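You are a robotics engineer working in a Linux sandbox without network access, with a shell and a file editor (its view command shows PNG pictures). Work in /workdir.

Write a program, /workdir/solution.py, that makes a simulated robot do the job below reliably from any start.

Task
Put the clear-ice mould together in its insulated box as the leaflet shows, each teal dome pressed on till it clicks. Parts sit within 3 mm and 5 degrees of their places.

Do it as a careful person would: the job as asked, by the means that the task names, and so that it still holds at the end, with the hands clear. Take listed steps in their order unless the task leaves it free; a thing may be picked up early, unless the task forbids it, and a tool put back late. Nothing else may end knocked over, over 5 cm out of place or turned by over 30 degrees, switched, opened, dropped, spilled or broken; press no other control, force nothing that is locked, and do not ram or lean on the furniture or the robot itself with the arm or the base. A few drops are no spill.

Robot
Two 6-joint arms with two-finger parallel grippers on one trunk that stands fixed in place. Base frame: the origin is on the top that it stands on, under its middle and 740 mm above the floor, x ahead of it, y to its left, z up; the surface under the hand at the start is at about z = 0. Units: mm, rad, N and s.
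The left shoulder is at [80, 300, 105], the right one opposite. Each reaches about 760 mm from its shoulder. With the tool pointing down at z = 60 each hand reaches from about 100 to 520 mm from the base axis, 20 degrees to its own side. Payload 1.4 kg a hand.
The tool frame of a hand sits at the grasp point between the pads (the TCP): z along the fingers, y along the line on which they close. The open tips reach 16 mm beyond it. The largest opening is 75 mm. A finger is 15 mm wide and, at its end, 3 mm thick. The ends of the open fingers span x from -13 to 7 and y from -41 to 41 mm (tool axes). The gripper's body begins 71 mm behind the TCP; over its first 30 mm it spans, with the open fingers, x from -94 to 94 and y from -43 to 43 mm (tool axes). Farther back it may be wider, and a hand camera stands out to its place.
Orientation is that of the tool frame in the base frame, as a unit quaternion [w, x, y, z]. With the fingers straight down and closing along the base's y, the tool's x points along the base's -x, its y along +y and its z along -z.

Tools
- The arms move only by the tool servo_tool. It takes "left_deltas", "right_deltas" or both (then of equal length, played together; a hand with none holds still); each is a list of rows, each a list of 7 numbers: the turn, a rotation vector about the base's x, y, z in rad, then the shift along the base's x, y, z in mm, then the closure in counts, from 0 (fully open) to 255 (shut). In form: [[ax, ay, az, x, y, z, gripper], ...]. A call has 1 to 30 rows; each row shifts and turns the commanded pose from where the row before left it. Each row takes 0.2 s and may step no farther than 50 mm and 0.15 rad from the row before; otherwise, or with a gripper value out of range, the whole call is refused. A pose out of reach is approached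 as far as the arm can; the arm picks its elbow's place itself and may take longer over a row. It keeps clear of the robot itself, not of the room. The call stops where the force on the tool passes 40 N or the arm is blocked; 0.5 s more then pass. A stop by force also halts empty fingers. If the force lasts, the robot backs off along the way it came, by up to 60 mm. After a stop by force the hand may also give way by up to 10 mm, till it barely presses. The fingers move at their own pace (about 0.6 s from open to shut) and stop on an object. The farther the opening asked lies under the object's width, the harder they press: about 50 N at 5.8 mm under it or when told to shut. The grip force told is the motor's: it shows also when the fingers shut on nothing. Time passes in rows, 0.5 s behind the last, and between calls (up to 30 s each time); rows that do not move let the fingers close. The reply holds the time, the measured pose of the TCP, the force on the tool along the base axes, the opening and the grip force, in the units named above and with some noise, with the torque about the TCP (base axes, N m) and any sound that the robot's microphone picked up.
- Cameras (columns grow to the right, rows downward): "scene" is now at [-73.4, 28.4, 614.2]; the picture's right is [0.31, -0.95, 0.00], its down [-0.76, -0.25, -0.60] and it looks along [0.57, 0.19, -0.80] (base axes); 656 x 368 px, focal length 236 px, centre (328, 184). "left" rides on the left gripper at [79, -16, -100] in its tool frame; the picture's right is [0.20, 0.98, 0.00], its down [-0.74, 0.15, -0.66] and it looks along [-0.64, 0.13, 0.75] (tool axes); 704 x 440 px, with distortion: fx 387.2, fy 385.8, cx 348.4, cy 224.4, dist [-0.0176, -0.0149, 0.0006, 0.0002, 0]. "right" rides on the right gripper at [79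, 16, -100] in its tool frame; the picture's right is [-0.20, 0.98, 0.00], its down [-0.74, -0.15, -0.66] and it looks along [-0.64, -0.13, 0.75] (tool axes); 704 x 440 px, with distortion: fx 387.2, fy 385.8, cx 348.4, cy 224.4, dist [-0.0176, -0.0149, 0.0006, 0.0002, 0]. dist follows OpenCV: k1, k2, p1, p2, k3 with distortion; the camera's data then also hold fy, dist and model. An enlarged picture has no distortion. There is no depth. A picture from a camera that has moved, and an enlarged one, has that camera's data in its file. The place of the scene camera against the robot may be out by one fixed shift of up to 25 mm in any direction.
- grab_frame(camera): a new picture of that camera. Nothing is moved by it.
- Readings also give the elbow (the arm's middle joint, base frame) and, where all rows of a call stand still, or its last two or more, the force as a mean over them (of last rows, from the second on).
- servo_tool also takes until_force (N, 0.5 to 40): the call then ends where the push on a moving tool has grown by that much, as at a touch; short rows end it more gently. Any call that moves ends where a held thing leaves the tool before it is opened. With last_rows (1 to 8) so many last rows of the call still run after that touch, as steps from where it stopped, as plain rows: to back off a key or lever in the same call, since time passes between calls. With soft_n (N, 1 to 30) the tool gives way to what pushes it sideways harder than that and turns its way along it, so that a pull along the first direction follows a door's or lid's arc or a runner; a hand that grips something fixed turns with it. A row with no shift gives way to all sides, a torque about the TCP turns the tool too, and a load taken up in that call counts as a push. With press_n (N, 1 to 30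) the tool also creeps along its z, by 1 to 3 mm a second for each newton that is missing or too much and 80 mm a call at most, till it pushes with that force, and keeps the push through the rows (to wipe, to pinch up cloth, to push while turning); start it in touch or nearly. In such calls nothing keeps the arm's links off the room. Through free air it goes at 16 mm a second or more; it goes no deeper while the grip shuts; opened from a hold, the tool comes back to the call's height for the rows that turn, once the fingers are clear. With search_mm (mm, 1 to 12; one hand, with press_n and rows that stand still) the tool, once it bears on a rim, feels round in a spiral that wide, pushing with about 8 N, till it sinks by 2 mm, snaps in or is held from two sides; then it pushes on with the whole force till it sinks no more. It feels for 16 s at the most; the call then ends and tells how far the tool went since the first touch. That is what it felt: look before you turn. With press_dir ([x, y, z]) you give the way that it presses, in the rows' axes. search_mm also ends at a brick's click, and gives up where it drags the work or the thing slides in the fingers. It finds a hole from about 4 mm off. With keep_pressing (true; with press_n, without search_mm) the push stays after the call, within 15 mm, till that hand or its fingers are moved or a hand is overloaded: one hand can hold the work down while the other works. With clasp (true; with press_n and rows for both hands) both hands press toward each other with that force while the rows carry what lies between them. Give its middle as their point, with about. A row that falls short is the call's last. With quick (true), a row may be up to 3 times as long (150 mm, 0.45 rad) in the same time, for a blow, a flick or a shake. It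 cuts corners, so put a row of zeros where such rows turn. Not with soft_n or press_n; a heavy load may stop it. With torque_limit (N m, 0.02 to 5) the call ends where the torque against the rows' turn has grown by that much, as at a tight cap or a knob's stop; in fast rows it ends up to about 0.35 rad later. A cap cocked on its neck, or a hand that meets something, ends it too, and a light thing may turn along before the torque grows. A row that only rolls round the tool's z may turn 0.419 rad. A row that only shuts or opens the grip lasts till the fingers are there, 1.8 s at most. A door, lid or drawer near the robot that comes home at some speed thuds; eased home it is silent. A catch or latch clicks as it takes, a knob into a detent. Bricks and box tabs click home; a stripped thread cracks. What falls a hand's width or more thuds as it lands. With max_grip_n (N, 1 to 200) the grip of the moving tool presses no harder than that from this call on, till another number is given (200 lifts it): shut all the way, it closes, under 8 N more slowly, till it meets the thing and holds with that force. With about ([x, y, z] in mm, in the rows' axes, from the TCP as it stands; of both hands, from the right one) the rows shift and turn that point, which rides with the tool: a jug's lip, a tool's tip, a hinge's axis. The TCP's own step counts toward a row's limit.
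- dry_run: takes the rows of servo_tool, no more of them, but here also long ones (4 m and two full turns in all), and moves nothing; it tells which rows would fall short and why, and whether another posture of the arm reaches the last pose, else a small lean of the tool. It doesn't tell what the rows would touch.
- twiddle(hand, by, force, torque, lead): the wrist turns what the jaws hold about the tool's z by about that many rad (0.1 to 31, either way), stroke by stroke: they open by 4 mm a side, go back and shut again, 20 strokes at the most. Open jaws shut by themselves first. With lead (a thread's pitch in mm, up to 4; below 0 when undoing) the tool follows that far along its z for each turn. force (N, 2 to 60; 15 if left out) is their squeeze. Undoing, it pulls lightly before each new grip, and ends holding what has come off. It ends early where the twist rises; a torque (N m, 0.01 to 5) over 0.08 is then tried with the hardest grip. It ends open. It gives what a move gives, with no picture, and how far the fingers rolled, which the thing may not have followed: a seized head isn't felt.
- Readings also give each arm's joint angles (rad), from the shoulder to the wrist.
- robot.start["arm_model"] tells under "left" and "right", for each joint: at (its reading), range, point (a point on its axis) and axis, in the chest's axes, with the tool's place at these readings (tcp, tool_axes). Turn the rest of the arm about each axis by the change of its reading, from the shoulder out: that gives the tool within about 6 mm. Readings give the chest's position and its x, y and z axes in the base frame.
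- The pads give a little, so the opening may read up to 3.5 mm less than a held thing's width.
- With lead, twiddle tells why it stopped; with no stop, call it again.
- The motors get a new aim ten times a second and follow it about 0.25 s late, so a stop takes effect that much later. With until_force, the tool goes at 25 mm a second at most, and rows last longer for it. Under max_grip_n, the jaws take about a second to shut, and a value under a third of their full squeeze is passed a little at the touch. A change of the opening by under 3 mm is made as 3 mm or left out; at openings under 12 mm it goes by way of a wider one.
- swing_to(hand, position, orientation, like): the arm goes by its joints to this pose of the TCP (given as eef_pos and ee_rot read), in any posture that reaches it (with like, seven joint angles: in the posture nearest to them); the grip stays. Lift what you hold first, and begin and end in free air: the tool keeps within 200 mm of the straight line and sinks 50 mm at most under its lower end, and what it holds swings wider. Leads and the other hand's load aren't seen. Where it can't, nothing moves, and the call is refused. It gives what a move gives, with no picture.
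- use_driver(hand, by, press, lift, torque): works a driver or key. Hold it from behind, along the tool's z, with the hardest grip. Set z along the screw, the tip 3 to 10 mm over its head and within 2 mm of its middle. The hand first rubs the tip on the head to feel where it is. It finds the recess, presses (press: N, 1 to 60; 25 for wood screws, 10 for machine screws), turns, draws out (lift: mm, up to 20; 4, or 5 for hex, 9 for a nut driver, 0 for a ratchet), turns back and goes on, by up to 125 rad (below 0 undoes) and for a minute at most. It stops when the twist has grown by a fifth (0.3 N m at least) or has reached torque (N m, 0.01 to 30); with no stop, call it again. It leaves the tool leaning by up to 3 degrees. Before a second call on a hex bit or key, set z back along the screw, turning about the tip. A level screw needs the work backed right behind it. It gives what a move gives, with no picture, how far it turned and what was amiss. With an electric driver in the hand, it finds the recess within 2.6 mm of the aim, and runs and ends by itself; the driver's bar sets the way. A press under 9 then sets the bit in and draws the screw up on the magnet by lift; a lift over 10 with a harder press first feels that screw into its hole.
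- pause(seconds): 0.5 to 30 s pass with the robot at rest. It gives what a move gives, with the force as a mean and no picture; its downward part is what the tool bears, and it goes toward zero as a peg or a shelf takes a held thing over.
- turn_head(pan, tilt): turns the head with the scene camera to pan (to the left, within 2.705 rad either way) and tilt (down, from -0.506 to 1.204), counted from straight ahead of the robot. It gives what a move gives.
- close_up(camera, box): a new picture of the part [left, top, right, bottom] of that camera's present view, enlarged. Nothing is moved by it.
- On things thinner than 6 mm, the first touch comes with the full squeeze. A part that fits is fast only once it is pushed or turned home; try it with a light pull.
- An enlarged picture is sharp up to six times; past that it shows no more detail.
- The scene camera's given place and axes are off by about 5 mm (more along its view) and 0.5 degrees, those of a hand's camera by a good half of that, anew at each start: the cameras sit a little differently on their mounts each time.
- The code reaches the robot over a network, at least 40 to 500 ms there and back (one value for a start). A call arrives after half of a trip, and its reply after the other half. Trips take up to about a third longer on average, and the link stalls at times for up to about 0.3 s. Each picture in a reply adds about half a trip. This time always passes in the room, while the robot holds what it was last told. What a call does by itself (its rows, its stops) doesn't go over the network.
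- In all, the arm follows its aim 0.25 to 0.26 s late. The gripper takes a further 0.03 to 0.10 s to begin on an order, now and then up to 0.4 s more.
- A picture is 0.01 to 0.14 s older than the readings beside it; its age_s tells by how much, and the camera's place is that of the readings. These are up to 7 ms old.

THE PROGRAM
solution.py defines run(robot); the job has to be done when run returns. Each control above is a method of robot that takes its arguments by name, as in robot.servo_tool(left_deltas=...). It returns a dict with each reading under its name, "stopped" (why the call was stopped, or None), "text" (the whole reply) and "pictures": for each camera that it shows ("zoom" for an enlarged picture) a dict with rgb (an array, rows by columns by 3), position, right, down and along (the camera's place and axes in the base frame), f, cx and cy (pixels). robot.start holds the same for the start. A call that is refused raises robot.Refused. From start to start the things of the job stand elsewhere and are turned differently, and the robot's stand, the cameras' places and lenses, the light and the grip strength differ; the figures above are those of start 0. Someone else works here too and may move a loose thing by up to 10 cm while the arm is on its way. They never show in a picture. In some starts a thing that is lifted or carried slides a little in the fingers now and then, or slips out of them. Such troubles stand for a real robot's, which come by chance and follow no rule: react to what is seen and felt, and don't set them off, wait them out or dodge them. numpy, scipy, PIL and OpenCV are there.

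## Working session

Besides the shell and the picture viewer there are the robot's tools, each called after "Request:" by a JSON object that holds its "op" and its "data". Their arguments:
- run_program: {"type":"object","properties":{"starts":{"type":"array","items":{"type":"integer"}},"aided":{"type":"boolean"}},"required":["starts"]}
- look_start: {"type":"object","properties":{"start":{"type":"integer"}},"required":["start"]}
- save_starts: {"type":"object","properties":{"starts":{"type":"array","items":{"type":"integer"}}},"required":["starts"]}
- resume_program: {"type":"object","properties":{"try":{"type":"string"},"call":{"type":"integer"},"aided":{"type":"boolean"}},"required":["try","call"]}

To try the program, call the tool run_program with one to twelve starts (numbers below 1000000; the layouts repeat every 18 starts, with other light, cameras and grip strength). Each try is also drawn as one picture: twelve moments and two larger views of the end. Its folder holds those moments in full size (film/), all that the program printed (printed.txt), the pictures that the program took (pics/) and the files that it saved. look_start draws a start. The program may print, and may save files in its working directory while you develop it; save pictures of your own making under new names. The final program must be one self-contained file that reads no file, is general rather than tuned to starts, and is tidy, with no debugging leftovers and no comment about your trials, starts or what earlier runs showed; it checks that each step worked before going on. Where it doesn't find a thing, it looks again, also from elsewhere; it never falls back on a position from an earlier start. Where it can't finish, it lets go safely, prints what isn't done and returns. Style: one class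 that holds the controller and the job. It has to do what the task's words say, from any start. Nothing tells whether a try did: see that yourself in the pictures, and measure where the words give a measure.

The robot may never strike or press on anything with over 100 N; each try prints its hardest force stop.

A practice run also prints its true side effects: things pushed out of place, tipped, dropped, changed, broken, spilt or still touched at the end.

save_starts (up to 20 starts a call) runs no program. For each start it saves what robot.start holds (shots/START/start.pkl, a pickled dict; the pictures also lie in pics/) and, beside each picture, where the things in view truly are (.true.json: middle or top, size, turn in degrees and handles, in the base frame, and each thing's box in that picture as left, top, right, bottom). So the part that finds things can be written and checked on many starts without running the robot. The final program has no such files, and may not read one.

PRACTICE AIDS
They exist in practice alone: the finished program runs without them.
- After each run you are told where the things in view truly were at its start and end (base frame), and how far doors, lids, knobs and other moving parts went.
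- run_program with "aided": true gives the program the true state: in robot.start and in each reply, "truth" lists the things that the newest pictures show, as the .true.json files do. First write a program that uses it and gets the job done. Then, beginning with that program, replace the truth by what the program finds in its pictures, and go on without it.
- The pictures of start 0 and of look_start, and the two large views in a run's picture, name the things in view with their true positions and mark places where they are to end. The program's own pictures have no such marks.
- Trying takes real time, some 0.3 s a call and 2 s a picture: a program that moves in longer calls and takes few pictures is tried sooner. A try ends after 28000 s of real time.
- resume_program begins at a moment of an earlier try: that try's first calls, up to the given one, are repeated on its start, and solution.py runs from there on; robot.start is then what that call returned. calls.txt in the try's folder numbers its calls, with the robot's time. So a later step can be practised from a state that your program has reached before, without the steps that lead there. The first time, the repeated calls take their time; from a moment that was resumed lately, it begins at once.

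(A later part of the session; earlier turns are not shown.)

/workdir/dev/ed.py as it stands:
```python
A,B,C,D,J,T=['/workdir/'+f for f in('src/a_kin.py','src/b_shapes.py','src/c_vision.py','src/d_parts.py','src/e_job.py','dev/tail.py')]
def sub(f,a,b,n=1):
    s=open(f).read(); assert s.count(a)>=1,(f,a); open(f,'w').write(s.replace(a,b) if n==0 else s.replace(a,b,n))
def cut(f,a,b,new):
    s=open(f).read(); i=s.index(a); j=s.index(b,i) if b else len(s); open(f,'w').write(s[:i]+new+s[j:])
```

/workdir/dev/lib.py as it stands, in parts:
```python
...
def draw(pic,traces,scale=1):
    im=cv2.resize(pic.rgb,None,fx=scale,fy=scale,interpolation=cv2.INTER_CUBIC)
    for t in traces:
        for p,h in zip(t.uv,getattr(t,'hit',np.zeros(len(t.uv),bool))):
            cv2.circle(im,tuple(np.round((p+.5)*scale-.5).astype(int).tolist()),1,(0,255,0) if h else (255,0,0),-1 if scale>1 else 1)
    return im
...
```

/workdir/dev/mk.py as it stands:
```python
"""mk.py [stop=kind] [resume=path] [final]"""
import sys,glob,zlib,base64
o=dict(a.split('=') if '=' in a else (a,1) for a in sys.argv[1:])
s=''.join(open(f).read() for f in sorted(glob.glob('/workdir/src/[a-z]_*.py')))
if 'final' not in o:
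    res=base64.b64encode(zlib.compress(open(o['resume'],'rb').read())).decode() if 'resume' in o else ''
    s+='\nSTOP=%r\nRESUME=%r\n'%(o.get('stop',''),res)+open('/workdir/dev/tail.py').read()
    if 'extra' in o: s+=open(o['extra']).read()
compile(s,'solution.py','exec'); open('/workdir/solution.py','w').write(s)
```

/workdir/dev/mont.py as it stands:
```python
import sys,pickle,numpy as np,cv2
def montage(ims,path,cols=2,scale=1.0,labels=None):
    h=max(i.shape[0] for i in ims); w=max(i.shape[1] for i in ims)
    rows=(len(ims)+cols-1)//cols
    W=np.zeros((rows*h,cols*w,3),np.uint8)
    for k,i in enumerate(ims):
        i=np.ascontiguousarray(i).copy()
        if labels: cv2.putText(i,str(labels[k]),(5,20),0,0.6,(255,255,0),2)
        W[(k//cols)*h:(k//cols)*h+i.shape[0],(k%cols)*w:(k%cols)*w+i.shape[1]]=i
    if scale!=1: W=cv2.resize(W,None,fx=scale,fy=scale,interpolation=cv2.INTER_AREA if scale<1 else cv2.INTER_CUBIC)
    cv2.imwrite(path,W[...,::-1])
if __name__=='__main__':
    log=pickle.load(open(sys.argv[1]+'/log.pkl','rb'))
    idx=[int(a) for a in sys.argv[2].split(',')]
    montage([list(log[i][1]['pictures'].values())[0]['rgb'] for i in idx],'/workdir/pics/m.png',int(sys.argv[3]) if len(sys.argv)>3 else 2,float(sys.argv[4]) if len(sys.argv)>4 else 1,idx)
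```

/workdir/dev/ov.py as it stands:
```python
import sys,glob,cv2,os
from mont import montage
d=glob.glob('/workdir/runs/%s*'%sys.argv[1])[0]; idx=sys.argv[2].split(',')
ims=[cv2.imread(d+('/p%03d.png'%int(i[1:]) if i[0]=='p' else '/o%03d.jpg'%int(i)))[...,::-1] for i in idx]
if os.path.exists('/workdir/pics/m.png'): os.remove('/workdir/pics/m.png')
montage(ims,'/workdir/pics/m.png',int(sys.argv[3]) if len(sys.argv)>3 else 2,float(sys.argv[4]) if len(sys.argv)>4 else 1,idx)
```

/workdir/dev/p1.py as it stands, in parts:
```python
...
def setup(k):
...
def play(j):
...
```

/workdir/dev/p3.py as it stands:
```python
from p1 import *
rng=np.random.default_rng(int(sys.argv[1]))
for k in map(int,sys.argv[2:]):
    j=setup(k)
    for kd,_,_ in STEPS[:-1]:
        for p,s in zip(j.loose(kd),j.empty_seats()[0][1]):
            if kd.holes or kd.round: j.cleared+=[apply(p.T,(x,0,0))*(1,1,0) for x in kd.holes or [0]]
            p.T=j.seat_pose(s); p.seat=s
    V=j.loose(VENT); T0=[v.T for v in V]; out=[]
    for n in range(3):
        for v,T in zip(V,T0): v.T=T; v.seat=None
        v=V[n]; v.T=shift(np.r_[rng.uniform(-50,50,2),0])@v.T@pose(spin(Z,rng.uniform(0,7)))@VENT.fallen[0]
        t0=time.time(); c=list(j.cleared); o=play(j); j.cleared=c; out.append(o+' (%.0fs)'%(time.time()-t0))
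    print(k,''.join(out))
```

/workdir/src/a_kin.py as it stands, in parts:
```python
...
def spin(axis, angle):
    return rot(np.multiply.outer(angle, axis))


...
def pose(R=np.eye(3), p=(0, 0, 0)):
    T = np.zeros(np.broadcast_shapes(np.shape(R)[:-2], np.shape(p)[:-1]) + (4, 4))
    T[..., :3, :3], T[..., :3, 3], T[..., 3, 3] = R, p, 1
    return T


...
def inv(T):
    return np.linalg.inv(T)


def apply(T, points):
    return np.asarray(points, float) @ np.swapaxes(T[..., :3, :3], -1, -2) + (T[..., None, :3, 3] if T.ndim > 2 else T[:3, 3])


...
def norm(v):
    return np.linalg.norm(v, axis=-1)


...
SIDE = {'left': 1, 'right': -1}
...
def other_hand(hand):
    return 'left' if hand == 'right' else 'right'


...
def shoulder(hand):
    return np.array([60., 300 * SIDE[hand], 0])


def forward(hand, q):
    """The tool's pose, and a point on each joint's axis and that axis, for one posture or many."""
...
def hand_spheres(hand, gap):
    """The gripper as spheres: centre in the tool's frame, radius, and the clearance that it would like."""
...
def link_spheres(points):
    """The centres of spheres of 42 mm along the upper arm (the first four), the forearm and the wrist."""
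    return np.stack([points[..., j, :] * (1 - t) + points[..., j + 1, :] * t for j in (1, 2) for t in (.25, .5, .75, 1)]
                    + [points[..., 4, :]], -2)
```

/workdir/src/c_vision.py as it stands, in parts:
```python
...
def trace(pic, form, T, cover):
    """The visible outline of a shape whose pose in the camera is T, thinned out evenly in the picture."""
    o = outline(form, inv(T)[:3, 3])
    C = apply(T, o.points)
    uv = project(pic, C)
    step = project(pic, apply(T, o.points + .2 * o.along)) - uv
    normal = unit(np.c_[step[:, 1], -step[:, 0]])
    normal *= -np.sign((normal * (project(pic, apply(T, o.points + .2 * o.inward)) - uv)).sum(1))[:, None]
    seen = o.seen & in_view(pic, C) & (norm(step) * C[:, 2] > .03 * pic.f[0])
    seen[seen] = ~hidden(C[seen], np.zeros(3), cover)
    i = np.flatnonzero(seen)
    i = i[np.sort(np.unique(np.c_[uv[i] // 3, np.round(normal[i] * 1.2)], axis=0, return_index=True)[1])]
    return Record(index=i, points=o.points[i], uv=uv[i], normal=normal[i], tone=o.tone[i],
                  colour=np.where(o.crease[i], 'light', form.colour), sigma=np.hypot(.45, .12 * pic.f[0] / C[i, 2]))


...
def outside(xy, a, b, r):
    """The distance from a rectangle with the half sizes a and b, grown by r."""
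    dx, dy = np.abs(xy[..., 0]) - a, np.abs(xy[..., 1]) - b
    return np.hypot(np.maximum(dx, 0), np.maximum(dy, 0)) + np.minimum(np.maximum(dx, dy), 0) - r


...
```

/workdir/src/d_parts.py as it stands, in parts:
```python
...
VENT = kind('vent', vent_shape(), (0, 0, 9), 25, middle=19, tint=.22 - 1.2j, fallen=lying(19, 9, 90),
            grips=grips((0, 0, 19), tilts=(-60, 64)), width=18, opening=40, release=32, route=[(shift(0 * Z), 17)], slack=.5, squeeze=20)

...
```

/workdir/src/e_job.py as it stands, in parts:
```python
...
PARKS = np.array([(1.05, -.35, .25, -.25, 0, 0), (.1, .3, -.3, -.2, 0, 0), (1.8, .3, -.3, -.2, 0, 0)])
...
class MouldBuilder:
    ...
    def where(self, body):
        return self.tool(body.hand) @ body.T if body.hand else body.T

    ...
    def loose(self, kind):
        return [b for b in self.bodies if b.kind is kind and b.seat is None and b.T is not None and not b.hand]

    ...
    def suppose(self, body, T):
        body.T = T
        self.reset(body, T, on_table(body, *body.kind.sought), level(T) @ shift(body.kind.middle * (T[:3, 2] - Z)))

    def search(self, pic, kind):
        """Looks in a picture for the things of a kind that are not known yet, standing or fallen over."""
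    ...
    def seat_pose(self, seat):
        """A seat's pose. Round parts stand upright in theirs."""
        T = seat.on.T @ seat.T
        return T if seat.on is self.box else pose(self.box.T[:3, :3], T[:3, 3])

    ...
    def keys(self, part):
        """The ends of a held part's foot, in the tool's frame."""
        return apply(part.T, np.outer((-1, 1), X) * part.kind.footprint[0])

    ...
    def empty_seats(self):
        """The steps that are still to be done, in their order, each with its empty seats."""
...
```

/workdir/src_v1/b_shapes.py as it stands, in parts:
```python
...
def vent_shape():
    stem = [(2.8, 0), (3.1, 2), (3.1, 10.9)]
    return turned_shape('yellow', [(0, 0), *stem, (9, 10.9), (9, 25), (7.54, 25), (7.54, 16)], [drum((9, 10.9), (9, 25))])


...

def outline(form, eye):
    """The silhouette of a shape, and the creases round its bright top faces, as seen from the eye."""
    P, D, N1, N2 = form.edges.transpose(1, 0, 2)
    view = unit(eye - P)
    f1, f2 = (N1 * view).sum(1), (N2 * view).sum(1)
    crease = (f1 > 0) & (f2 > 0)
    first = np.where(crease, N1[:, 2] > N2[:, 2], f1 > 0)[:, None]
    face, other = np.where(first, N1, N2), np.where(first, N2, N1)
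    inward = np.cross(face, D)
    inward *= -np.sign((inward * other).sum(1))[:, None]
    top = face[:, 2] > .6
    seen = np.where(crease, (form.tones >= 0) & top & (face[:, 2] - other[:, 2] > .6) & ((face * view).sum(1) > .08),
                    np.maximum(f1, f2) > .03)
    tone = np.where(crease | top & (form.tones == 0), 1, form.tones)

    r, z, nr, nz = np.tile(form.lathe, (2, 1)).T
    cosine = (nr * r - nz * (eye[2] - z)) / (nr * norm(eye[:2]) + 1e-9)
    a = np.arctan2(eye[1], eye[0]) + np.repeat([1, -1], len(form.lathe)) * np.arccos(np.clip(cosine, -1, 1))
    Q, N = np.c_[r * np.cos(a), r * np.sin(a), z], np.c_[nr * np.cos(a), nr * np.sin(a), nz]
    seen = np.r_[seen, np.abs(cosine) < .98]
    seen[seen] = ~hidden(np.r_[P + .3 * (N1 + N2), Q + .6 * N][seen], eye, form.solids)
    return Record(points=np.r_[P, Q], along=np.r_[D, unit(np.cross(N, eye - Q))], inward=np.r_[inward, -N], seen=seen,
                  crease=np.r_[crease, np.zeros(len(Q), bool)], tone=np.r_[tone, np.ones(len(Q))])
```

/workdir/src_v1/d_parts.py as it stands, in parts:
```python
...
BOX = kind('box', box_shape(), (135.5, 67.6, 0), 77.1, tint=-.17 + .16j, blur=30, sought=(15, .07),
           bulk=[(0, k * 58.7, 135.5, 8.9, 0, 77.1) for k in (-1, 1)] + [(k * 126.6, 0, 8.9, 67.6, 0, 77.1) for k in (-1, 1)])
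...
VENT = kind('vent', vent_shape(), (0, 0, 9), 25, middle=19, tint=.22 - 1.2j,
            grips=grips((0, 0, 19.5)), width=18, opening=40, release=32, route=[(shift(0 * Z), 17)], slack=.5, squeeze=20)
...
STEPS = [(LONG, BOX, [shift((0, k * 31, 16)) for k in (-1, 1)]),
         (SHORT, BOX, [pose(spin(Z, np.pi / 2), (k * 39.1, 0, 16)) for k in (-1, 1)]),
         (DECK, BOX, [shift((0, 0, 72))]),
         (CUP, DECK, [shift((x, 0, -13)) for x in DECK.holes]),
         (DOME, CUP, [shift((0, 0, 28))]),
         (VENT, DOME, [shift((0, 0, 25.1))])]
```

```bash
cd /workdir/dev; sed -i 's/tilts=(-60, 64)/tilts=(-120, 121)/' ../src/d_parts.py; (python3 p3.py 1 0 1 3 7 > /tmp/a.txt 2>&1 &  python3 p3.py 2 9 12 15 17 > /tmp/b.txt 2>&1; wait); cat /tmp/a.txt /tmp/b.txt; grep -n "vent" ../runs/011_start0/log.txt | grep -v "FAIL None" | sed -n '18,48p' | cut -c1-140
```

```text
0  | r30:0.5 l36:1.4 l36:4.3 (4s) | r30:0.5 l30:0.6 r3DET:9.0 r33:3.5 (11s) | r42:4.4 l30:0.6 l36:1.4 (4s)
1  | r33:0.8 l33:1.3 l3DET:9.5 l30:3.5 (11s) | r33:0.8 l27:0.5 r30:3.5 (4s) | l33:1.3 l27:0.5 r39:4.4 (4s)
3  | r39:1.4 l24:0.6 r27:4.1 (4s) | r39:1.4 l24:0.5 l30:3.5 (4s) | r39:5.3 l24:0.5 l21:0.6 (5s)
7  | r33:1.0 l30:0.7 r30:4.2 (4s) | r33:1.0 l33:1.2 r30:3.6 (5s) | l30:0.7 l33:1.2 l30:3.5 (5s)
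9  | l24:0.4 l42:2.3 r30:4.0 (5s) | l24:0.4 l30:1.5 X[array([  94, -196])] (11s) | r36:1.5 l42:2.3 r30:3.5 (4s)
12  | l24:0.5 l24:0.4 l33:3.7 (4s) | l24:0.5 l24:0.4 l36:4.3 (4s) | l24:0.5 l24:0.4 l3DET:9.3 l30:3.5 (11s)
15  | l30:0.6 l27:0.5 r33:3.7 (4s) | r33:0.8 l27:0.5 r30:3.5 (4s) | r33:0.8 l27:0.5 l3DET:9.2 l33:3.6 (11s)
17  | l27:0.6 l24:0.5 l12DET:10.1 l30:3.5 (11s) | r36:5.0 l27:0.5 l27:0.6 (5s) | l27:0.5 l24:0.5 r3DET:9.3 r27:3.7 (10s)
767:[497 701]   o139 scene vent  FAIL share 0.21 hits 17 u2 0.2 d [0. 0. 0.] [ 0.6  3.  -0. ] 
768:[498 701]   o140 scene vent  FAIL share 0.24 hits 20 u2 0.5 d [ 0. -0. -0.] [-4.7  1.2 -0.1] 
771:[502 709]   o141 scene vent  FAIL share 0.33 hits 24 u2 0.1 d [ 0. -0.  0.] [ 2.4 -0.6 -0. ] 
776:[507 709]   o146 scene vent  FAIL share 0.28 hits 23 u2 0.5 d [ 0. -0. -0.] [-4.9  1.3 -0.1] 
779:[511 720]   o147 scene vent  FAIL share 0.38 hits 27 u2 0.4 d [0. 0. 0.] [ 4.  -1.3  0. ] 
782:[514 720]   o150 scene vent  FAIL share 0.31 hits 25 u2 0.0 d [0. 0. 0.] [ 0.6  0.3 -0. ] 
783:[515 720]   o151 scene vent  FAIL share 0.24 hits 20 u2 0.4 d [ 0.  0. -0.] [-4.5  0.2 -0. ] 
785:[519 728]   o152 left vent  FAIL share 0.28 hits 27 u2 0.1 d [-0. -0. -0.] [-1.4 -0.4  0.4] 
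786:[520 728]   o153 left vent  FAIL share 0.32 hits 30 u2 6.7 d [ 0.2  0.1 -0.2] [-16.6 -10.4  -3.6] 
788:[523 735]   o154 left vent  FAIL share 0.22 hits 21 u2 3.5 d [ 0.1 -0.2  0.1] [12.2  1.9 -2.2] 
789:[524 735]   o155 left vent  FAIL share 0.24 hits 23 u2 3.9 d [ 0.1 -0.1  0. ] [ 5.6 12.1 -1.5] 
790:[525 735]   o156 left vent  FAIL share 0.23 hits 22 u2 7.0 d [ 0.2 -0.2  0. ] [11.  13.6 -2.6] 
791:[526 735]   o157 left vent  FAIL share 0.11 hits 11 u2 0.2 d [ 0. -0.  0.] [ 1.7  2.9 -0.4] 
792:[527 735]   o158 left vent  FAIL share 0.11 hits 11 u2 3.3 d [ 0.1 -0.1  0.1] [12.4  3.7 -1.1] 
793:[528 735]   o159 left vent  FAIL share 0.19 hits 18 u2 6.6 d [-0.1 -0.   0.1] [ 10.9 -14.7   0.9] 
795:[531 741]   o160 right vent  FAIL share 0.24 hits 23 u2 0.3 d [0. 0. 0.] [ 0.7  4.1 -0.3] 
796:[532 741]   o161 right vent  FAIL share 0.16 hits 15 u2 0.9 d [ 0. -0.  0.] [-0.4  6.9  0.4] 
797:[533 741]   o162 right vent  FAIL share 0.26 hits 25 u2 2.6 d [-0.1  0.2  0. ] [-10.7  -1.1  -1.7] 
798:[534 741]   o163 right vent  FAIL share 0.16 hits 16 u2 4.3 d [ 0.1 -0.3 -0. ] [12.2  0.1  2.9] 
799:[535 741]   o164 right vent  FAIL share 0.27 hits 26 u2 5.0 d [-0.1 -0.3  0. ] [11.8 -7.7  2.9] 
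800:[536 741]   o165 right vent  FAIL share 0.23 hits 22 u2 7.1 d [-0.1 -0.4  0. ] [15.2 -3.9  4.2] 
806:[543 747]   o170 left vent  FAIL share 0.24 hits 14 u2 2.7 d [-0.  -0.1  0. ] [ 9.2 -5.3 -1.5] 
808:[545 747]   o172 left vent  FAIL share 0.16 hits 16 u2 5.2 d [-0.1 -0.2  0. ] [13.1 -4.9  2.4] 
811:[549 752]   o174 left vent  FAIL share 0.20 hits 19 u2 4.8 d [ 0.1 -0.1  0.1] [13.8  5.6 -1.4] 
813:[551 752]   o176 left vent  FAIL share 0.21 hits 20 u2 5.3 d [ 0.1 -0.   0. ] [ 3.9 15.3 -0.9] 
814:[552 752]   o177 left vent  FAIL share 0.16 hits 16 u2 4.7 d [-0.1 -0.2  0.1] [  4.7 -13.5  -2.3] 
816:[554 752]   o179 left vent  FAIL share 0.19 hits 16 u2 0.2 d [ 0.   0.1 -0. ] [-2.   1.1  0.7] 
818:[557 756]   o180 left vent  FAIL share 0.17 hits 16 u2 2.6 d [ 0.1 -0.1  0. ] [11.1  2.8 -0.8] 
819:[558 756]   o181 left vent  FAIL share 0.23 hits 21 u2 0.8 d [ 0. -0.  0.] [ 5.2  3.4 -0.4] 
820:[559 756]   o182 left vent  FAIL share 0.11 hits 10 u2 0.1 d [ 0. -0. -0.] [-0.3  1.4 -0.2] 
821:[560 756]   o183 left vent  FAIL share 0.20 hits 18 u2 6.3 d [ 0.2 -0.   0. ] [ 1.  17.5 -1.2] 
```

```bash
cd /workdir/dev; sed -n 758,767p ../runs/011_start0/log.txt | cut -c1-150; python3 ov.py 011_start0 p135,p136,p137,p138,p139,p140,p141,p147,p151 3 0.62
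```

```text
[488 693]     move r 23 z 94.8 e [-0.6 -0.3 -0. ] eq [-3 -3  0  0  7  4] F [1 0 0] gap 40.0 
[489 693]   o134 right vent  OK share 0.93 hits 84 u2 3.7 d [-0.  -0.2  0. ] [1.1 0.8 2.5] (148.3 -162.3 0.2|-0.0 -0.0 0.0)
[490 695]     move r 5 z 56.0 e [0.2 0.1 0.3] eq [-2 -1 -1  0  1  1] F [-1  1  1] gap 40.0 
[491 695]   o135 right vent  FAIL share 0.00 hits 0 u2 0.0 d [0. 0. 0.] [0. 0. 0.] 
[491 695] PICK False
[492 701]     move r 27 z 194.5 e [1.5 0.1 0.4] eq [ 3  3 -3  1  4 -5] F [1 0 1] gap 40.0 
[494 701]   o136 scene vent  FAIL share 0.25 hits 18 u2 0.2 d [-0.  0.  0.] [ 3.2 -1.   0. ] 
[495 701]   o137 scene vent  FAIL None 
[496 701]   o138 scene vent  FAIL share 0.23 hits 19 u2 0.9 d [-0. -0.  0.] [ 6.9 -0.3 -0. ] 
[497 701]   o139 scene vent  FAIL share 0.21 hits 17 u2 0.2 d [0. 0. 0.] [ 0.6  3.  -0. ] 
```

View /workdir/pics/m.png

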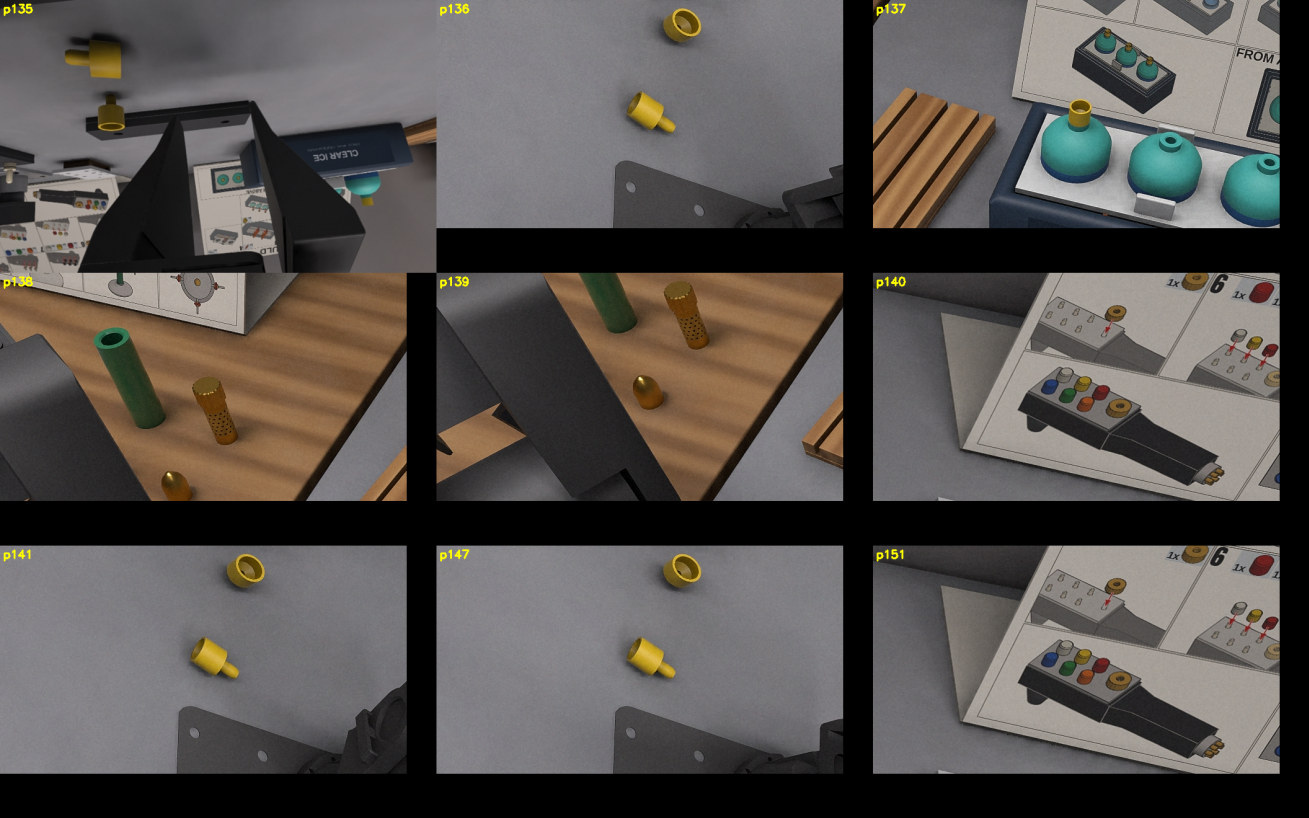

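```bash
cd /workdir/dev; cat >> lib.py <<'E'
def restore(run,k,idx=None,start=0):
    d=glob.glob('/workdir/runs/%s*'%run)[0]; f=sorted(glob.glob(d+'/s%03d_%s.pkl'%(k,'*' if idx is None else idx)))[0]
    st,pic,i=pickle.load(open(f,'rb')); j=MouldBuilder(Record(start=pickle.load(open(f'/workdir/shots/{start}/start.pkl','rb'))))
    kinds={k.name:k for k in (BOX,*[x[0] for x in STEPS])}
    for b in st['bodies']: b.kind=kinds[b.kind]
    j.__dict__.update(st); pic.rgb=cv2.imread(d+'/p%03d.png'%k)[...,::-1].copy(); pic.planes={}
    return j,pic,j.bodies[i]
E
cat > v1.py <<'E'
from lib import *
ims=[]
for k in (136,141,147):
    j,pic,b=restore('011_start0',k); T=b.T; b.T=None
    j.guesses=lambda p,kd:[T]; j.enlarge=lambda *a,**kw:pic
    tr=j.track; last=[]
    def track(p,body,*a,**kw):
        r=tr(p,body,*a,**kw); last.append(r); return r
    j.track=track; t0=time.time(); j.search(pic,VENT)
    print(k,[r and (round(r.share,2),r.hits) for r in last],b.T is not None and (b.T[:3,3],b.T[:3,2]),round(time.time()-t0,1))
    if last[-1]: ims.append(draw(pic,[last[-1].trace])[80:280,230:430])
    if k==136: T1=b.T
j,pic,b=restore('011_start0',135); j.suppose(b,T1); r=j.track(pic,b,.1); print(r.share,r.hits,b.T[:3,3],b.T[:3,2]); ims.append(draw(pic,[r.trace])[0:200,60:260])
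os.remove('/workdir/pics/m.png'); montage(ims,'/workdir/pics/m.png',4,1.6,list('abcd'))
E
python3 v1.py
```

```text
136 [None, None, (np.float64(0.63), np.int64(60)), (np.float64(0.67), np.int64(64)), None, None, (np.float64(0.49), np.int64(31)), (np.float64(0.49), np.int64(30)), None, None] False 1.9
141 [None, None, (np.float64(0.59), np.int64(57)), (np.float64(0.67), np.int64(64)), None, None, (np.float64(0.55), np.int64(36)), (np.float64(0.58), np.int64(37)), None, None] False 2.0
147 [None, None, (np.float64(0.66), np.int64(63)), (np.float64(0.66), np.int64(62)), None, None, (np.float64(0.63), np.int64(41)), (np.float64(0.64), np.int64(39)), None, None] False 1.9Traceback (most recent call last):
  File "/workdir/dev/v1.py", line 13, in <module>
    j,pic,b=restore('011_start0',135); j.suppose(b,T1); r=j.track(pic,b,.1); print(r.share,r.hits,b.T[:3,3],b.T[:3,2]); ims.append(draw(pic,[r.trace])[0:200,60:260])
                                       ~~~~~~~~~^^^^^^
  File "/workdir/src/e_job.py", line 205, in suppose
    self.reset(body, T, on_table(body, *body.kind.sought), level(T) @ shift(body.kind.middle * (T[:3, 2] - Z)))
                        ~~~~~~~~^^^^^^^^^^^^^^^^^^^^^^^^^
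  File "/workdir/src/e_job.py", line 26, in on_table
    return np.array([.002, .002, turn * (not body.kind.round or lean(body.T) > .3), across, across, .3])
                                                                ~~~~^^^^^^^^
  File "/workdir/src/a_kin.py", line 84, in lean
    return np.arccos(np.clip(T[2, 2], -1, 1))
                             ~^^^^^^
TypeError: 'NoneType' object is not subscriptable
```

View /workdir/pics/m.png

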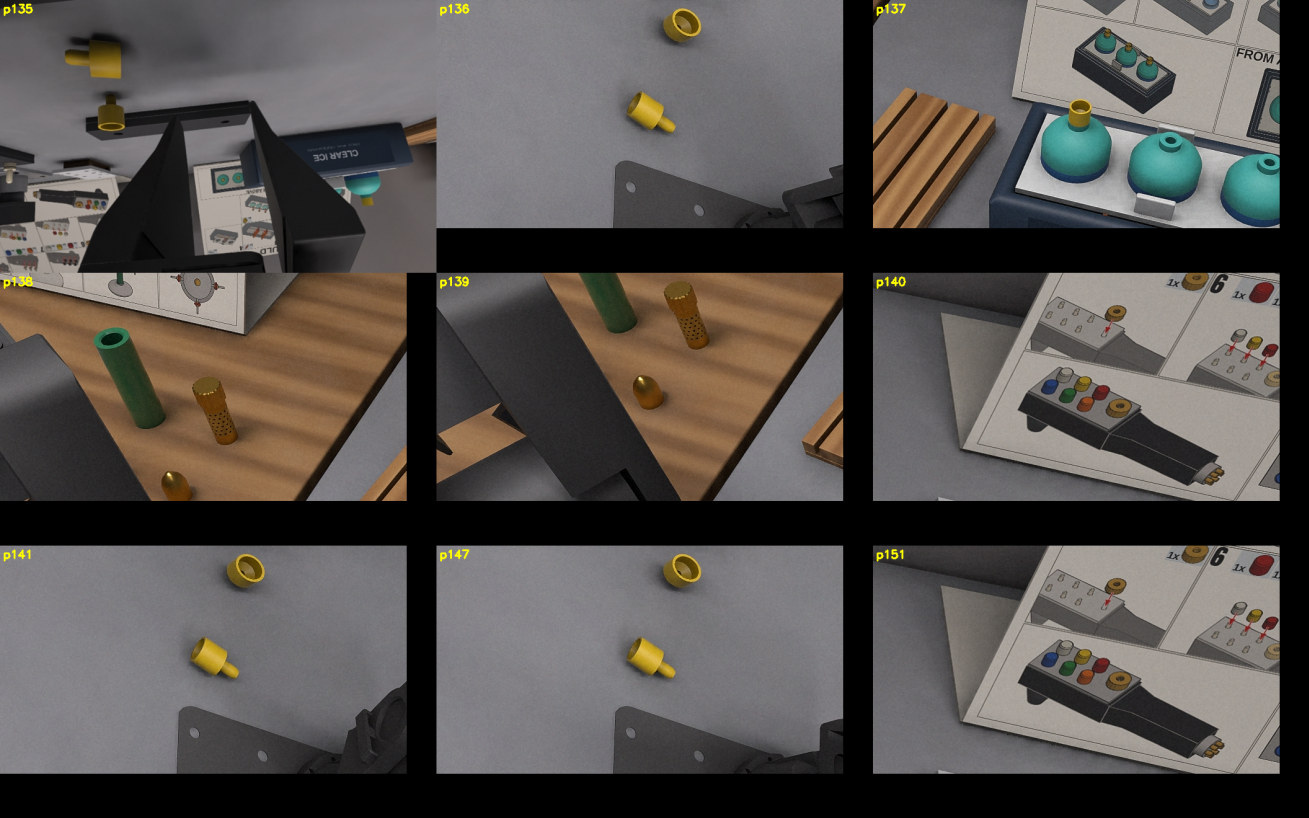

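```bash
cd /workdir/dev; cat > v1.py <<'E'
from lib import *
ims=[]
for k in (136,147):
    j,pic,b=restore('011_start0',k); T=b.T; b.T=None
    j.guesses=lambda p,kd:[T]; j.enlarge=lambda *a,**kw:pic
    tr=j.track; last=[]
    def track(p,body,*a,**kw):
        r=tr(p,body,*a,**kw); last.append(r); return r
    j.track=track; t0=time.time(); j.search(pic,VENT)
    print(k,[r and (float(round(r.share,2)),int(r.hits)) for r in last],b.T is not None and (b.T[:3,3],b.T[:3,2]),round(time.time()-t0,1))
    r=max(filter(None,last),key=lambda r:r.hits); ims.append(draw(pic,[r.trace],4)[520:920,1160:1620])
    if k==136: T1=r.T
j,pic,b=restore('011_start0',135); j.suppose(b,T1); r=j.track(pic,b,.1); print(r.share,r.hits,b.T[:3,3],b.T[:3,2]); ims.append(draw(pic,[r.trace],4)[160:560,380:840])
os.remove('/workdir/pics/m.png'); montage(ims,'/workdir/pics/m.png',3,1,list('abcd'))
E
python3 v1.py
```

```text
136 [None, None, (0.63, 60), (0.67, 64), None, None, (0.49, 31), (0.49, 30), None, None] False 1.8
147 [None, None, (0.66, 63), (0.66, 62), None, None, (0.63, 41), (0.64, 39), None, None] False 1.8
0.7580645161290323 47 [ 122.98 -234.16    9.11] [ 0.38  0.92 -0.  ]
```

View /workdir/pics/m.png

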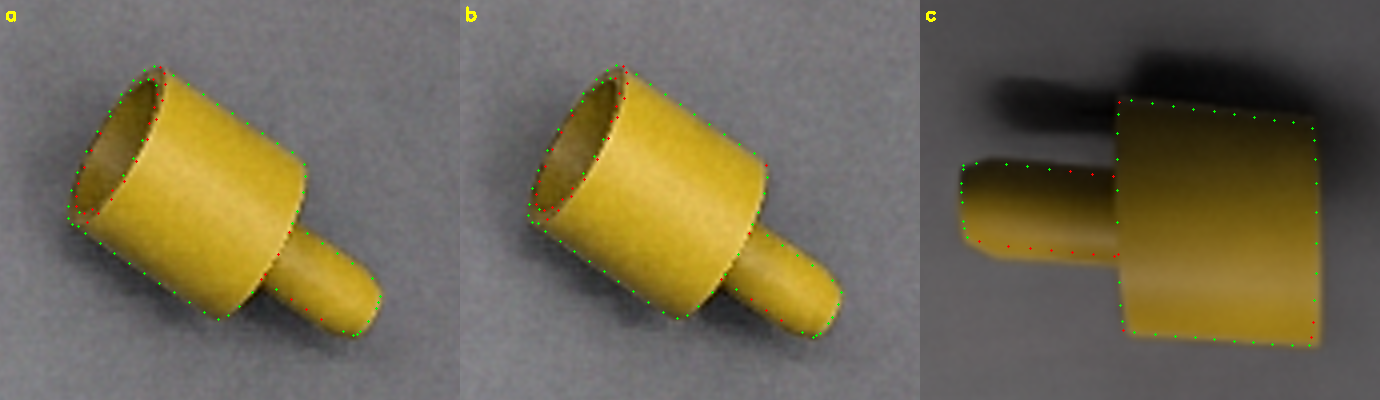

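```bash
cd /workdir/dev; python3 - <<'E'
from ed import *
sub(B,"stem = [(2.8, 0), (3.1, 2), (3.1, 10.9)]","stem = [(2.6, 0), (3.7, 1.8), (3.7, 10.9)]")
sub(B,"def outline(form, eye):","def outline(form, eye, up):")
sub(B,"N1[:, 2] > N2[:, 2]","N1 @ up > N2 @ up")
sub(B,"top = face[:, 2] > .6","top = face @ up > .6")
sub(B,"(face[:, 2] - other[:, 2] > .6)","((face - other) @ up > .6)")
sub(C,"o = outline(form, inv(T)[:3, 3])","o = outline(form, inv(T)[:3, 3], pic.told[2, :3] @ T[:3, :3])")
E
python3 v1.py; python3 - <<'E'
from lib import *
import re
# regression of held / standing vent fits with the new model
for run in ('011_start0','011_start9'):
    out=[]
    for l in open(f'/workdir/runs/{run}/log.txt'):
        m=re.search(r'o(\d+) (\w+) vent (held)? OK share ([\d.]+) hits (\d+)',l)
        if m and len(out)<16:
            for f in glob.glob(f'/workdir/runs/{run}/s{m[1]}_*.pkl'):
                j,pic,b=restore(run,int(m[1]),f.split('_')[-1][:-4])
                if b.kind is VENT:
                    r=j.track(pic,b,.1); out.append('%s%s %s>%.2f'%(m[2][0],'h'*bool(m[3]),m[4],r.share))
    print('; '.join(out))
E
```

```text
136 [None, None, (0.84, 67), (0.78, 61), None, None, (0.53, 39), (0.58, 41), None, (0.86, 67), (0.86, 67)] (array([ 121.91, -233.39,    8.96]), array([ 0.34,  0.94, -0.  ])) 2.1
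147 [None, None, (0.88, 70), (0.8, 63), None, None, (0.59, 43), (0.63, 45), None, (0.89, 72), (0.89, 72)] (array([ 121.96, -233.42,    8.96]), array([ 0.34,  0.94, -0.  ])) 1.9
0.8983050847457628 53 [ 123.79 -234.24    9.09] [ 0.35  0.94 -0.  ]
s 0.96>0.96; s 1.00>0.94; s 0.96>0.95; r 0.86>0.88; r 0.74>0.79; rh 0.70>0.78; rh 0.71>0.78; rh 0.69>0.78; rh 0.75>0.83; r 0.97>0.97; s 0.91>0.91; r 0.93>0.97; r 0.98>1.00; r 0.79>0.78; rh 0.61>0.70; rh 0.57>0.66
s 0.99>1.00; s 0.97>0.94; s 0.67>0.67; l 0.99>0.98; l 0.91>0.98; s 0.99>0.95; l 0.96>1.00; l 0.90>0.99; s 0.95>0.95; l 0.99>1.00; l 0.92>0.99; s 0.95>0.95; l 1.00>1.00; l 0.93>0.99; s 0.97>0.97; l 0.99>1.00
```

```bash
cd /workdir/dev; cat > p4.py <<'E'
from p1 import *
j=setup(0)
for kd,_,_ in STEPS[:-1]:
    for p,s in zip(j.loose(kd),j.empty_seats()[0][1]):
        if kd.holes or kd.round: j.cleared+=[apply(p.T,(x,0,0))*(1,1,0) for x in kd.holes or [0]]
        p.T=j.seat_pose(s); p.seat=s
v=min(j.loose(VENT),key=lambda b:b.T[0,3]); v.T=pose(spin(Z,np.arctan2(.94,.34))@spin(Y,np.pi/2),(122,-233.4,9))
print(play(j))
E
python3 p4.py; cd ..; python3 dev/mk.py
```

```text
 | r30:0.5 l36:1.4 l42:4.3
```

```bash
cd /workdir/dev; grep -m3 -B3 "robot's body" ../runs/011_start9/log.txt | cut -c1-330 | head -12; cat > s2.py <<'E'
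from lib import *
import re
d=pickle.load(open('/workdir/runs/012_start12/dry.pkl','rb'))
for h,q,m,r in d:
    t=r['text']; ok='every row' in t
    T,P,A=forward(h,q); S=hand_spheres(h,75); C=apply(T,S[:,:3]); R=S[:,3]; L=link_spheres(P); C=np.r_[C,L[4:]]; R=np.r_[R,[42]*5]
    def cyl(c,r,top):
        a=norm(C[:,:2]-c)-r; b=C[:,2]-top
        cl=np.hypot(np.maximum(a,0),np.maximum(b,0))+np.minimum(np.maximum(a,b),0)-R
        return int(cl.min()),int(cl.argmin())
    if m==2 or m==1 and not ok and cyl((0,0),45,700)[0]>-40:
        mm=re.search(r'short: row ([\d, ]+) \(row (\d+): ([^;]*); short by ([\d.]+)',t)
        print(m,h[0],'ok' if ok else (mm[1],mm[3][-9:],mm[4]),T[:3,3].astype(int),T[:3,2],'mast',cyl((0,0),45,700),'oth',cyl(shoulder(h)[:2]*(1,-1),50,130),'pan %.2f'%q[0])
mv=pickle.load(open('/workdir/runs/011_start9/moves.pkl','rb'))
E
python3 s2.py | sort | cut -c1-140
```

```text
[369 501]   o110 left vent  OK share 0.99 hits 88 u2 0.1 d [-0. -0. -0.] [-0.2 -0.6  0.3] (127.4 -224.1 0.0|-0.0 -0.0 0.0)
[370 503]     move l 6 z 54.0 e [ 0.3  0.3 -0.1] eq [ 0  1 -3  5  2 -2] F [0 1 0] gap 40.2 
[371 503]   o111 left vent  OK share 0.91 hits 83 u2 0.4 d [-0.  0. -0.] [-1.1 -0.3  0.6] (126.4 -224.2 0.1|0.0 -0.0 0.0)
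[372 504]   !! servo_tool None left hand out of reach, approached as far as the arm can: row 1 (row 1: the arm would meet the robot's body; short by 3.0 mm and 0.0 rad)
[372 504]     move l 4 z 51.7 e [ 6.2  8.2 23.5] eq [ 17 -45 -25  79 -10 -19] F [0 0 1] gap 40.2 
[373 505]   !! servo_tool None left hand out of reach, approached as far as the arm can: row 1 (row 1: the arm would meet the robot's body; short by 17.0 mm and 0.017 rad)
[373 505]     move l 7 z 51.7 e [ 6.   7.9 23.7] eq [ 16 -45 -24  78 -10 -19] F [0 0 1] gap 40.2 
[374 506]   !! servo_tool None left hand out of reach, approached as far as the arm can: row 1 (row 1: the arm would meet the robot's body; short by 17.0 mm and 0.017 rad)
1 l ('4, 5', "ot's body", '21.0') [  -6 -142   43] [ 0.29 -0.06 -0.96] mast (-32, 55) oth (79, 31) pan -1.92
1 l ('5', "ot's body", '11.0') [ 57 -53  62] [-0.02 -0.08 -1.  ] mast (-33, 56) oth (106, 39) pan -1.60
1 l ('5', "ot's body", '12.0') [96 66 81] [ 0.15  0.01 -0.99] mast (-34, 35) oth (239, 35) pan -1.70
1 l ('5', "ot's body", '21.0') [ 27 111  37] [-0.12  0.2  -0.97] mast (-35, 34) oth (243, 38) pan -1.53
1 l ('5', "ot's body", '6.0') [ 82 158  46] [-0.33  0.16 -0.93] mast (65, 30) oth (312, 34) pan -1.02
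1 l ('5', "ot's body", '8.0') [ 90 113  61] [ 0.16  0.06 -0.99] mast (-10, 35) oth (268, 35) pan -1.74
1 r ('4, 5', "ot's body", '5.0') [  87 -148   56] [ 0.17  0.37 -0.91] mast (45, 35) oth (327, 35) pan 1.45
1 r ('5', "ot's body", '13.0') [105 -65  30] [ 0.01 -0.05 -1.  ] mast (-26, 35) oth (210, 38) pan 1.46
1 r ('5', "ot's body", '29.0') [  63 -154   61] [ 0.34 -0.01 -0.94] mast (36, 32) oth (332, 30) pan 2.14
1 r ('5', "ot's body", '48.0') [  58 -152   65] [-0.09  0.41 -0.91] mast (63, 39) oth (343, 34) pan 1.53
1 r ('5', "ot's body", '5.0') [ 45 -94  81] [-0.24  0.07 -0.97] mast (-30, 34) oth (264, 34) pan 1.65
1 r ('5', "ot's body", '52.0') [ 79 -27  34] [ 0.22  0.02 -0.98] mast (-39, 48) oth (205, 33) pan 1.48
2 l ('5', "ot's body", '25.0') [  72 -213   27] [-0.27 -0.43 -0.86] mast (0, 55) oth (-8, 35) pan -1.49
2 l ('5', "ot's body", '33.0') [  86 -115   48] [ 0.23 -0.43 -0.88] mast (-48, 46) oth (67, 34) pan -1.55
2 l ('5', "ot's body", '77.0') [  47 -123   31] [-0.03 -0.67 -0.74] mast (-34, 48) oth (105, 35) pan -1.60
2 l ('5', 'other arm', '10.0') [  55 -125   74] [-0.19 -0.17 -0.97] mast (-28, 55) oth (39, 35) pan -1.58
2 l ('5', 'other arm', '24.0') [  73 -191   69] [-0.12 -0.41 -0.9 ] mast (-12, 55) oth (25, 35) pan -1.52
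2 l ('5', 'other arm', '40.0') [  83 -150   99] [ 0.41 -0.2  -0.89] mast (-32, 55) oth (46, 28) pan -1.59
2 l ('5', 'other arm', '40.0') [  92 -160   96] [ 0.41 -0.23 -0.88] mast (-28, 55) oth (38, 28) pan -1.58
2 l ('5', 'other arm', '6.0') [ 184 -191   66] [ 0.25 -0.03 -0.97] mast (-1, 54) oth (7, 35) pan -1.48
2 l ('5', 'other arm', '66.0') [  62 -193   34] [ 0.53 -0.12 -0.84] mast (-53, 54) oth (-18, 34) pan -1.67
2 l ('5', 'other arm', '8.0') [  94 -120   40] [-0.02 -0.03 -1.  ] mast (-11, 55) oth (33, 39) pan -1.54
2 l ok [ 154 -138   32] [ 0.26 -0.06 -0.96] mast (37, 54) oth (64, 30) pan -1.36
2 l ok [ 214 -255   39] [ 0.12 -0.64 -0.76] mast (54, 54) oth (38, 34) pan -1.29
2 r ('3, 4, 5', "ot's body", '14.0') [ 61 202  26] [ 0.37  0.17 -0.91] mast (-56, 55) oth (6, 2) pan 1.78
2 r ('4, 5', 'other arm', '4.0') [ 80 217  31] [ 0.65  0.17 -0.74] mast (-61, 54) oth (-33, 33) pan 1.68
2 r ('5', "ot's body", '12.0') [136 126  42] [ 0.47 -0.04 -0.88] mast (-50, 55) oth (44, 34) pan 1.66
2 r ('5', "ot's body", '40.0') [107 203  45] [ 0.35  0.53 -0.77] mast (-18, 55) oth (-7, 35) pan 1.55
2 r ('5', "ot's body", '45.0') [ 55 222  60] [-0.38  0.11 -0.92] mast (33, 54) oth (-16, 21) pan 1.38
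2 r ('5', 'other arm', '14.0') [ 96 127  57] [ 0. -0. -1.] mast (-24, 55) oth (25, 34) pan 1.58
2 r ('5', 'other arm', '18.0') [104 184  70] [-0.19  0.11 -0.97] mast (-3, 54) oth (0, 34) pan 1.49
2 r ('5', 'other arm', '20.0') [ 87 114  59] [ 0.04 -0.04 -1.  ] mast (-27, 55) oth (31, 34) pan 1.59
2 r ('5', 'other arm', '39.0') [ 64 216  95] [-0.57  0.28 -0.77] mast (15, 54) oth (-9, 12) pan 1.43
2 r ('5', 'other arm', '60.0') [ 73 175  84] [-0.09  0.17 -0.98] mast (-21, 54) oth (15, 34) pan 1.55
2 r ok [ 52 129  58] [-0.43  0.31 -0.85] mast (1, 56) oth (47, 34) pan 1.49
2 r ok [ 89 136  64] [-0.19  0.02 -0.98] mast (44, 54) oth (55, 31) pan 1.33
2 r ok [100 180  40] [ 0.13 -0.08 -0.99] mast (7, 54) oth (-9, 42) pan 1.45
2 r ok [128 226  86] [-0.3   0.62 -0.72] mast (40, 55) oth (31, 5) pan 1.34
2 r ok [132 154  64] [-0.31  0.27 -0.91] mast (37, 55) oth (51, 34) pan 1.36
2 r ok [151 158  71] [-0.15  0.44 -0.89] mast (42, 55) oth (72, 35) pan 1.33
2 r ok [155 204  54] [ 0.28  0.63 -0.73] mast (18, 55) oth (19, 35) pan 1.43
2 r ok [166 198  94] [ 0.22  0.62 -0.75] mast (30, 55) oth (48, 29) pan 1.38
2 r ok [177 169  27] [-0.23  0.14 -0.96] mast (46, 54) oth (51, 38) pan 1.32
2 r ok [193 237  40] [-0.19  0.6  -0.77] mast (64, 54) oth (36, 35) pan 1.25
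```

```bash
cd /workdir/dev; cat > s3.py <<'E'
from lib import *
mv=pickle.load(open('/workdir/runs/011_start9/moves.pkl','rb'))
for m in mv:
  if m['n'] in (368,370,372,373):
   for nm,q in (('q',m['q']),('goal',m['path'][-1])):
    h=m['hand']; T,P,A=forward(h,q); S=hand_spheres(h,40); C=apply(T,S[:,:3]); R=S[:,3]; L=link_spheres(P); C=np.r_[C,L[4:]]; R=np.r_[R,[42]*5]
    def cyl(c,r,top):
        a=norm(C[:,:2]-c)-r; b=C[:,2]-top
        cl=np.hypot(np.maximum(a,0),np.maximum(b,0))+np.minimum(np.maximum(a,b),0)-R
        return int(cl.min()),int(cl.argmin()),C[cl.argmin()].astype(int)
    print(m['n'],nm,q,T[:3,3].astype(int),T[:3,2],'mast',cyl((0,0),45,700),'oth',cyl(shoulder(h)[:2]*(1,-1),50,130))
print(pickle.load(open('/workdir/shots/9/start.pkl','rb')).keys())
E
python3 s3.py; python3 - <<'E'
import cv2
im=cv2.imread('/workdir/runs/011_start9/p110.png'); im2=cv2.imread('/workdir/runs/011_start9/p111.png')
import numpy as np
s=cv2.imread('/workdir/shots/9/pics/000_scene.png')[200:368,300:656]
s=cv2.resize(s,None,fx=3,fy=3,interpolation=cv2.INTER_CUBIC)
cv2.imwrite('/workdir/pics/m.png',s)
E
```

```text
368 q [-1.29  0.53 -0.22 -0.93 -0.52 -0.66] [ 143 -208  108] [-0.34 -0.63 -0.7 ] mast (52, 55, array([136,  32, 324])) oth (55, 6, array([ 116, -209,  100]))
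368 goal [-1.29  0.53 -0.22 -0.93 -0.52 -0.66] [ 144 -208  107] [-0.34 -0.63 -0.7 ] mast (54, 55, array([137,  31, 324])) oth (56, 6, array([ 118, -210,   99]))
370 q [-1.32  0.6  -0.17 -1.06 -0.51 -0.63] [ 135 -223   69] [-0.34 -0.62 -0.7 ] mast (47, 55, array([133,  17, 300])) oth (39, 6, array([ 109, -224,   61]))
370 goal [-1.32  0.6  -0.17 -1.06 -0.51 -0.63] [ 135 -223   69] [-0.34 -0.63 -0.7 ] mast (47, 55, array([133,  17, 300])) oth (39, 6, array([ 108, -224,   61]))
372 q [-1.32  0.6  -0.17 -1.07 -0.51 -0.63] [ 135 -224   67] [-0.34 -0.63 -0.7 ] mast (47, 55, array([133,  16, 298])) oth (37, 6, array([ 108, -226,   59]))
372 goal [-1.33  0.65 -0.15 -1.15 -0.5  -0.61] [ 129 -232   44] [-0.34 -0.63 -0.7 ] mast (43, 55, array([130,   7, 283])) oth (26, 34, array([  93, -213,  133]))
373 q [-1.32  0.6  -0.17 -1.07 -0.51 -0.63] [ 135 -224   67] [-0.34 -0.63 -0.7 ] mast (47, 55, array([133,  15, 298])) oth (37, 6, array([ 108, -226,   59]))
373 goal [-1.33  0.65 -0.15 -1.15 -0.5  -0.61] [ 129 -232   43] [-0.34 -0.63 -0.7 ] mast (43, 55, array([130,   7, 283])) oth (26, 34, array([  93, -213,  133]))
dict_keys(['stopped', 'text', 'time_s', 'left_eef_pos', 'left_ee_rot', 'left_contact_force', 'left_torque', 'left_finger_gap', 'left_grasp_force', 'left_joint angles', 'left_elbow', 'right_eef_pos', 'right_ee_rot', 'right_contact_force', 'right_torque', 'right_finger_gap', 'right_grasp_force', 'right_joint angles', 'right_elbow', 'chest position', 'chest axes', 'head pan, tilt', 'pictures', 'arm_model'])
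```

View /workdir/pics/m.png

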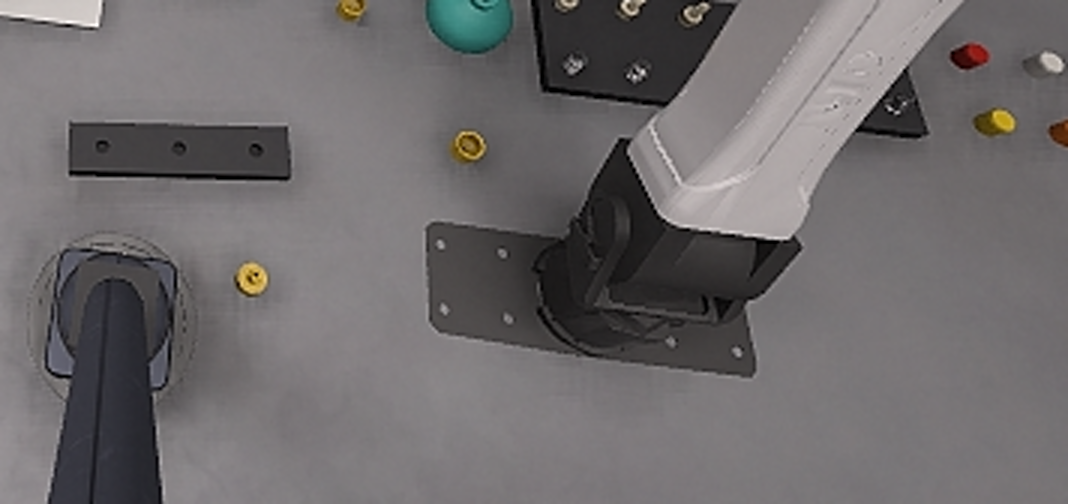

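```bash
cd /workdir/dev; cat > s4.py <<'E'
from lib import *
import re
from scipy.optimize import differential_evolution
d=pickle.load(open('/workdir/runs/012_start12/dry.pkl','rb'))
S=[]
for h,q,m,r in d:
    t=r['text']; ok='every row' in t
    mm=re.search(r'short: row ([\d, ]+) \(row (\d+): ([^;]*); short by ([\d.]+)',t)
    if not ok and mm[1].strip()!='5': continue
    T,P,A=forward(h,q); s=hand_spheres(h,75); C=apply(T,s[:,:3]); L=link_spheres(P)
    o=link_spheres(forward(other_hand(h),PARKS[0]*(-SIDE[h],1,1,1,1,1))[1])
    S.append((np.r_[C,L[4:]],np.r_[s[:,3],[42]*5],L[:4],o,ok,m,h,T,0 if ok else float(mm[4]),'' if ok else mm[3][-4:]))
C=np.array([s[0] for s in S]); R=S[0][1]; L=np.array([s[2] for s in S]); O=np.array([s[3] for s in S]); ok=np.array([s[4] for s in S])
def blk(c,a,b,r,top):
    aside=outside(C[...,:2]-c,a,b,r); above=C[...,2]-top
    return (np.hypot(np.maximum(aside,0),np.maximum(above,0))+np.minimum(np.maximum(aside,above),0)-R).min(1)
up=np.min([(norm(C[:,:-5]-L[:,i,None])-R[:-5]).min(1) for i in range(3)],0)
ot=np.min([(norm(C-O[:,i,None])-R).min(1) for i in range(9)],0)
def parts(p):
    a,b,h,r,top,mr,ma,mh,u,o=p
    return np.array([np.minimum(*[blk((60,k*300),a,b,0,h) for k in(-1,1)]),np.minimum(*[blk((60,k*300),0,0,r,top) for k in(-1,1)]),blk((0,0),0,0,mr,700),blk((0,0),ma,ma,0,mh),up-u,ot-o])
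def loss(p):
    c=parts(p).min(0); return np.log1p(np.exp(np.where(ok,-c,c).clip(-30,30)/3)).sum()
for seed in (0,1):
    r=differential_evolution(loss,[(30,90),(40,140),(10,120),(30,90),(80,180),(10,60),(20,70),(10,120),(20,70),(20,110)],seed=seed,maxiter=60,popsize=8,polish=False)
    P=parts(r.x); c=P.min(0); print(r.x.round(),round(r.fun,1),len(S),'missed X',np.sort(c[~ok&(c>0)]).round(),'false',np.sort(c[ok&(c<0)]).round())
E
python3 s4.py
```

```text
[ 33. 101.  61.  59. 123.  10.  20. 112.  29.  71.] 100.0 304 missed X [ 1.  1.  1.  1.  3.  4.  6.  6. 18.] false [-38. -33. -28. -26. -17. -15. -13. -11. -10.  -9.  -7.  -4.  -4.  -3.  -1.  -1.]
[ 32. 112.  59.  58. 123.  10.  21. 114.  26.  70.] 100.0 304 missed X [ 0.  0.  1.  2.  4.  5.  5.  6. 17.] false [-38. -33. -28. -25. -18. -15. -14. -11. -11.  -9.  -7.  -4.  -4.  -3.  -2.  -1.]
```

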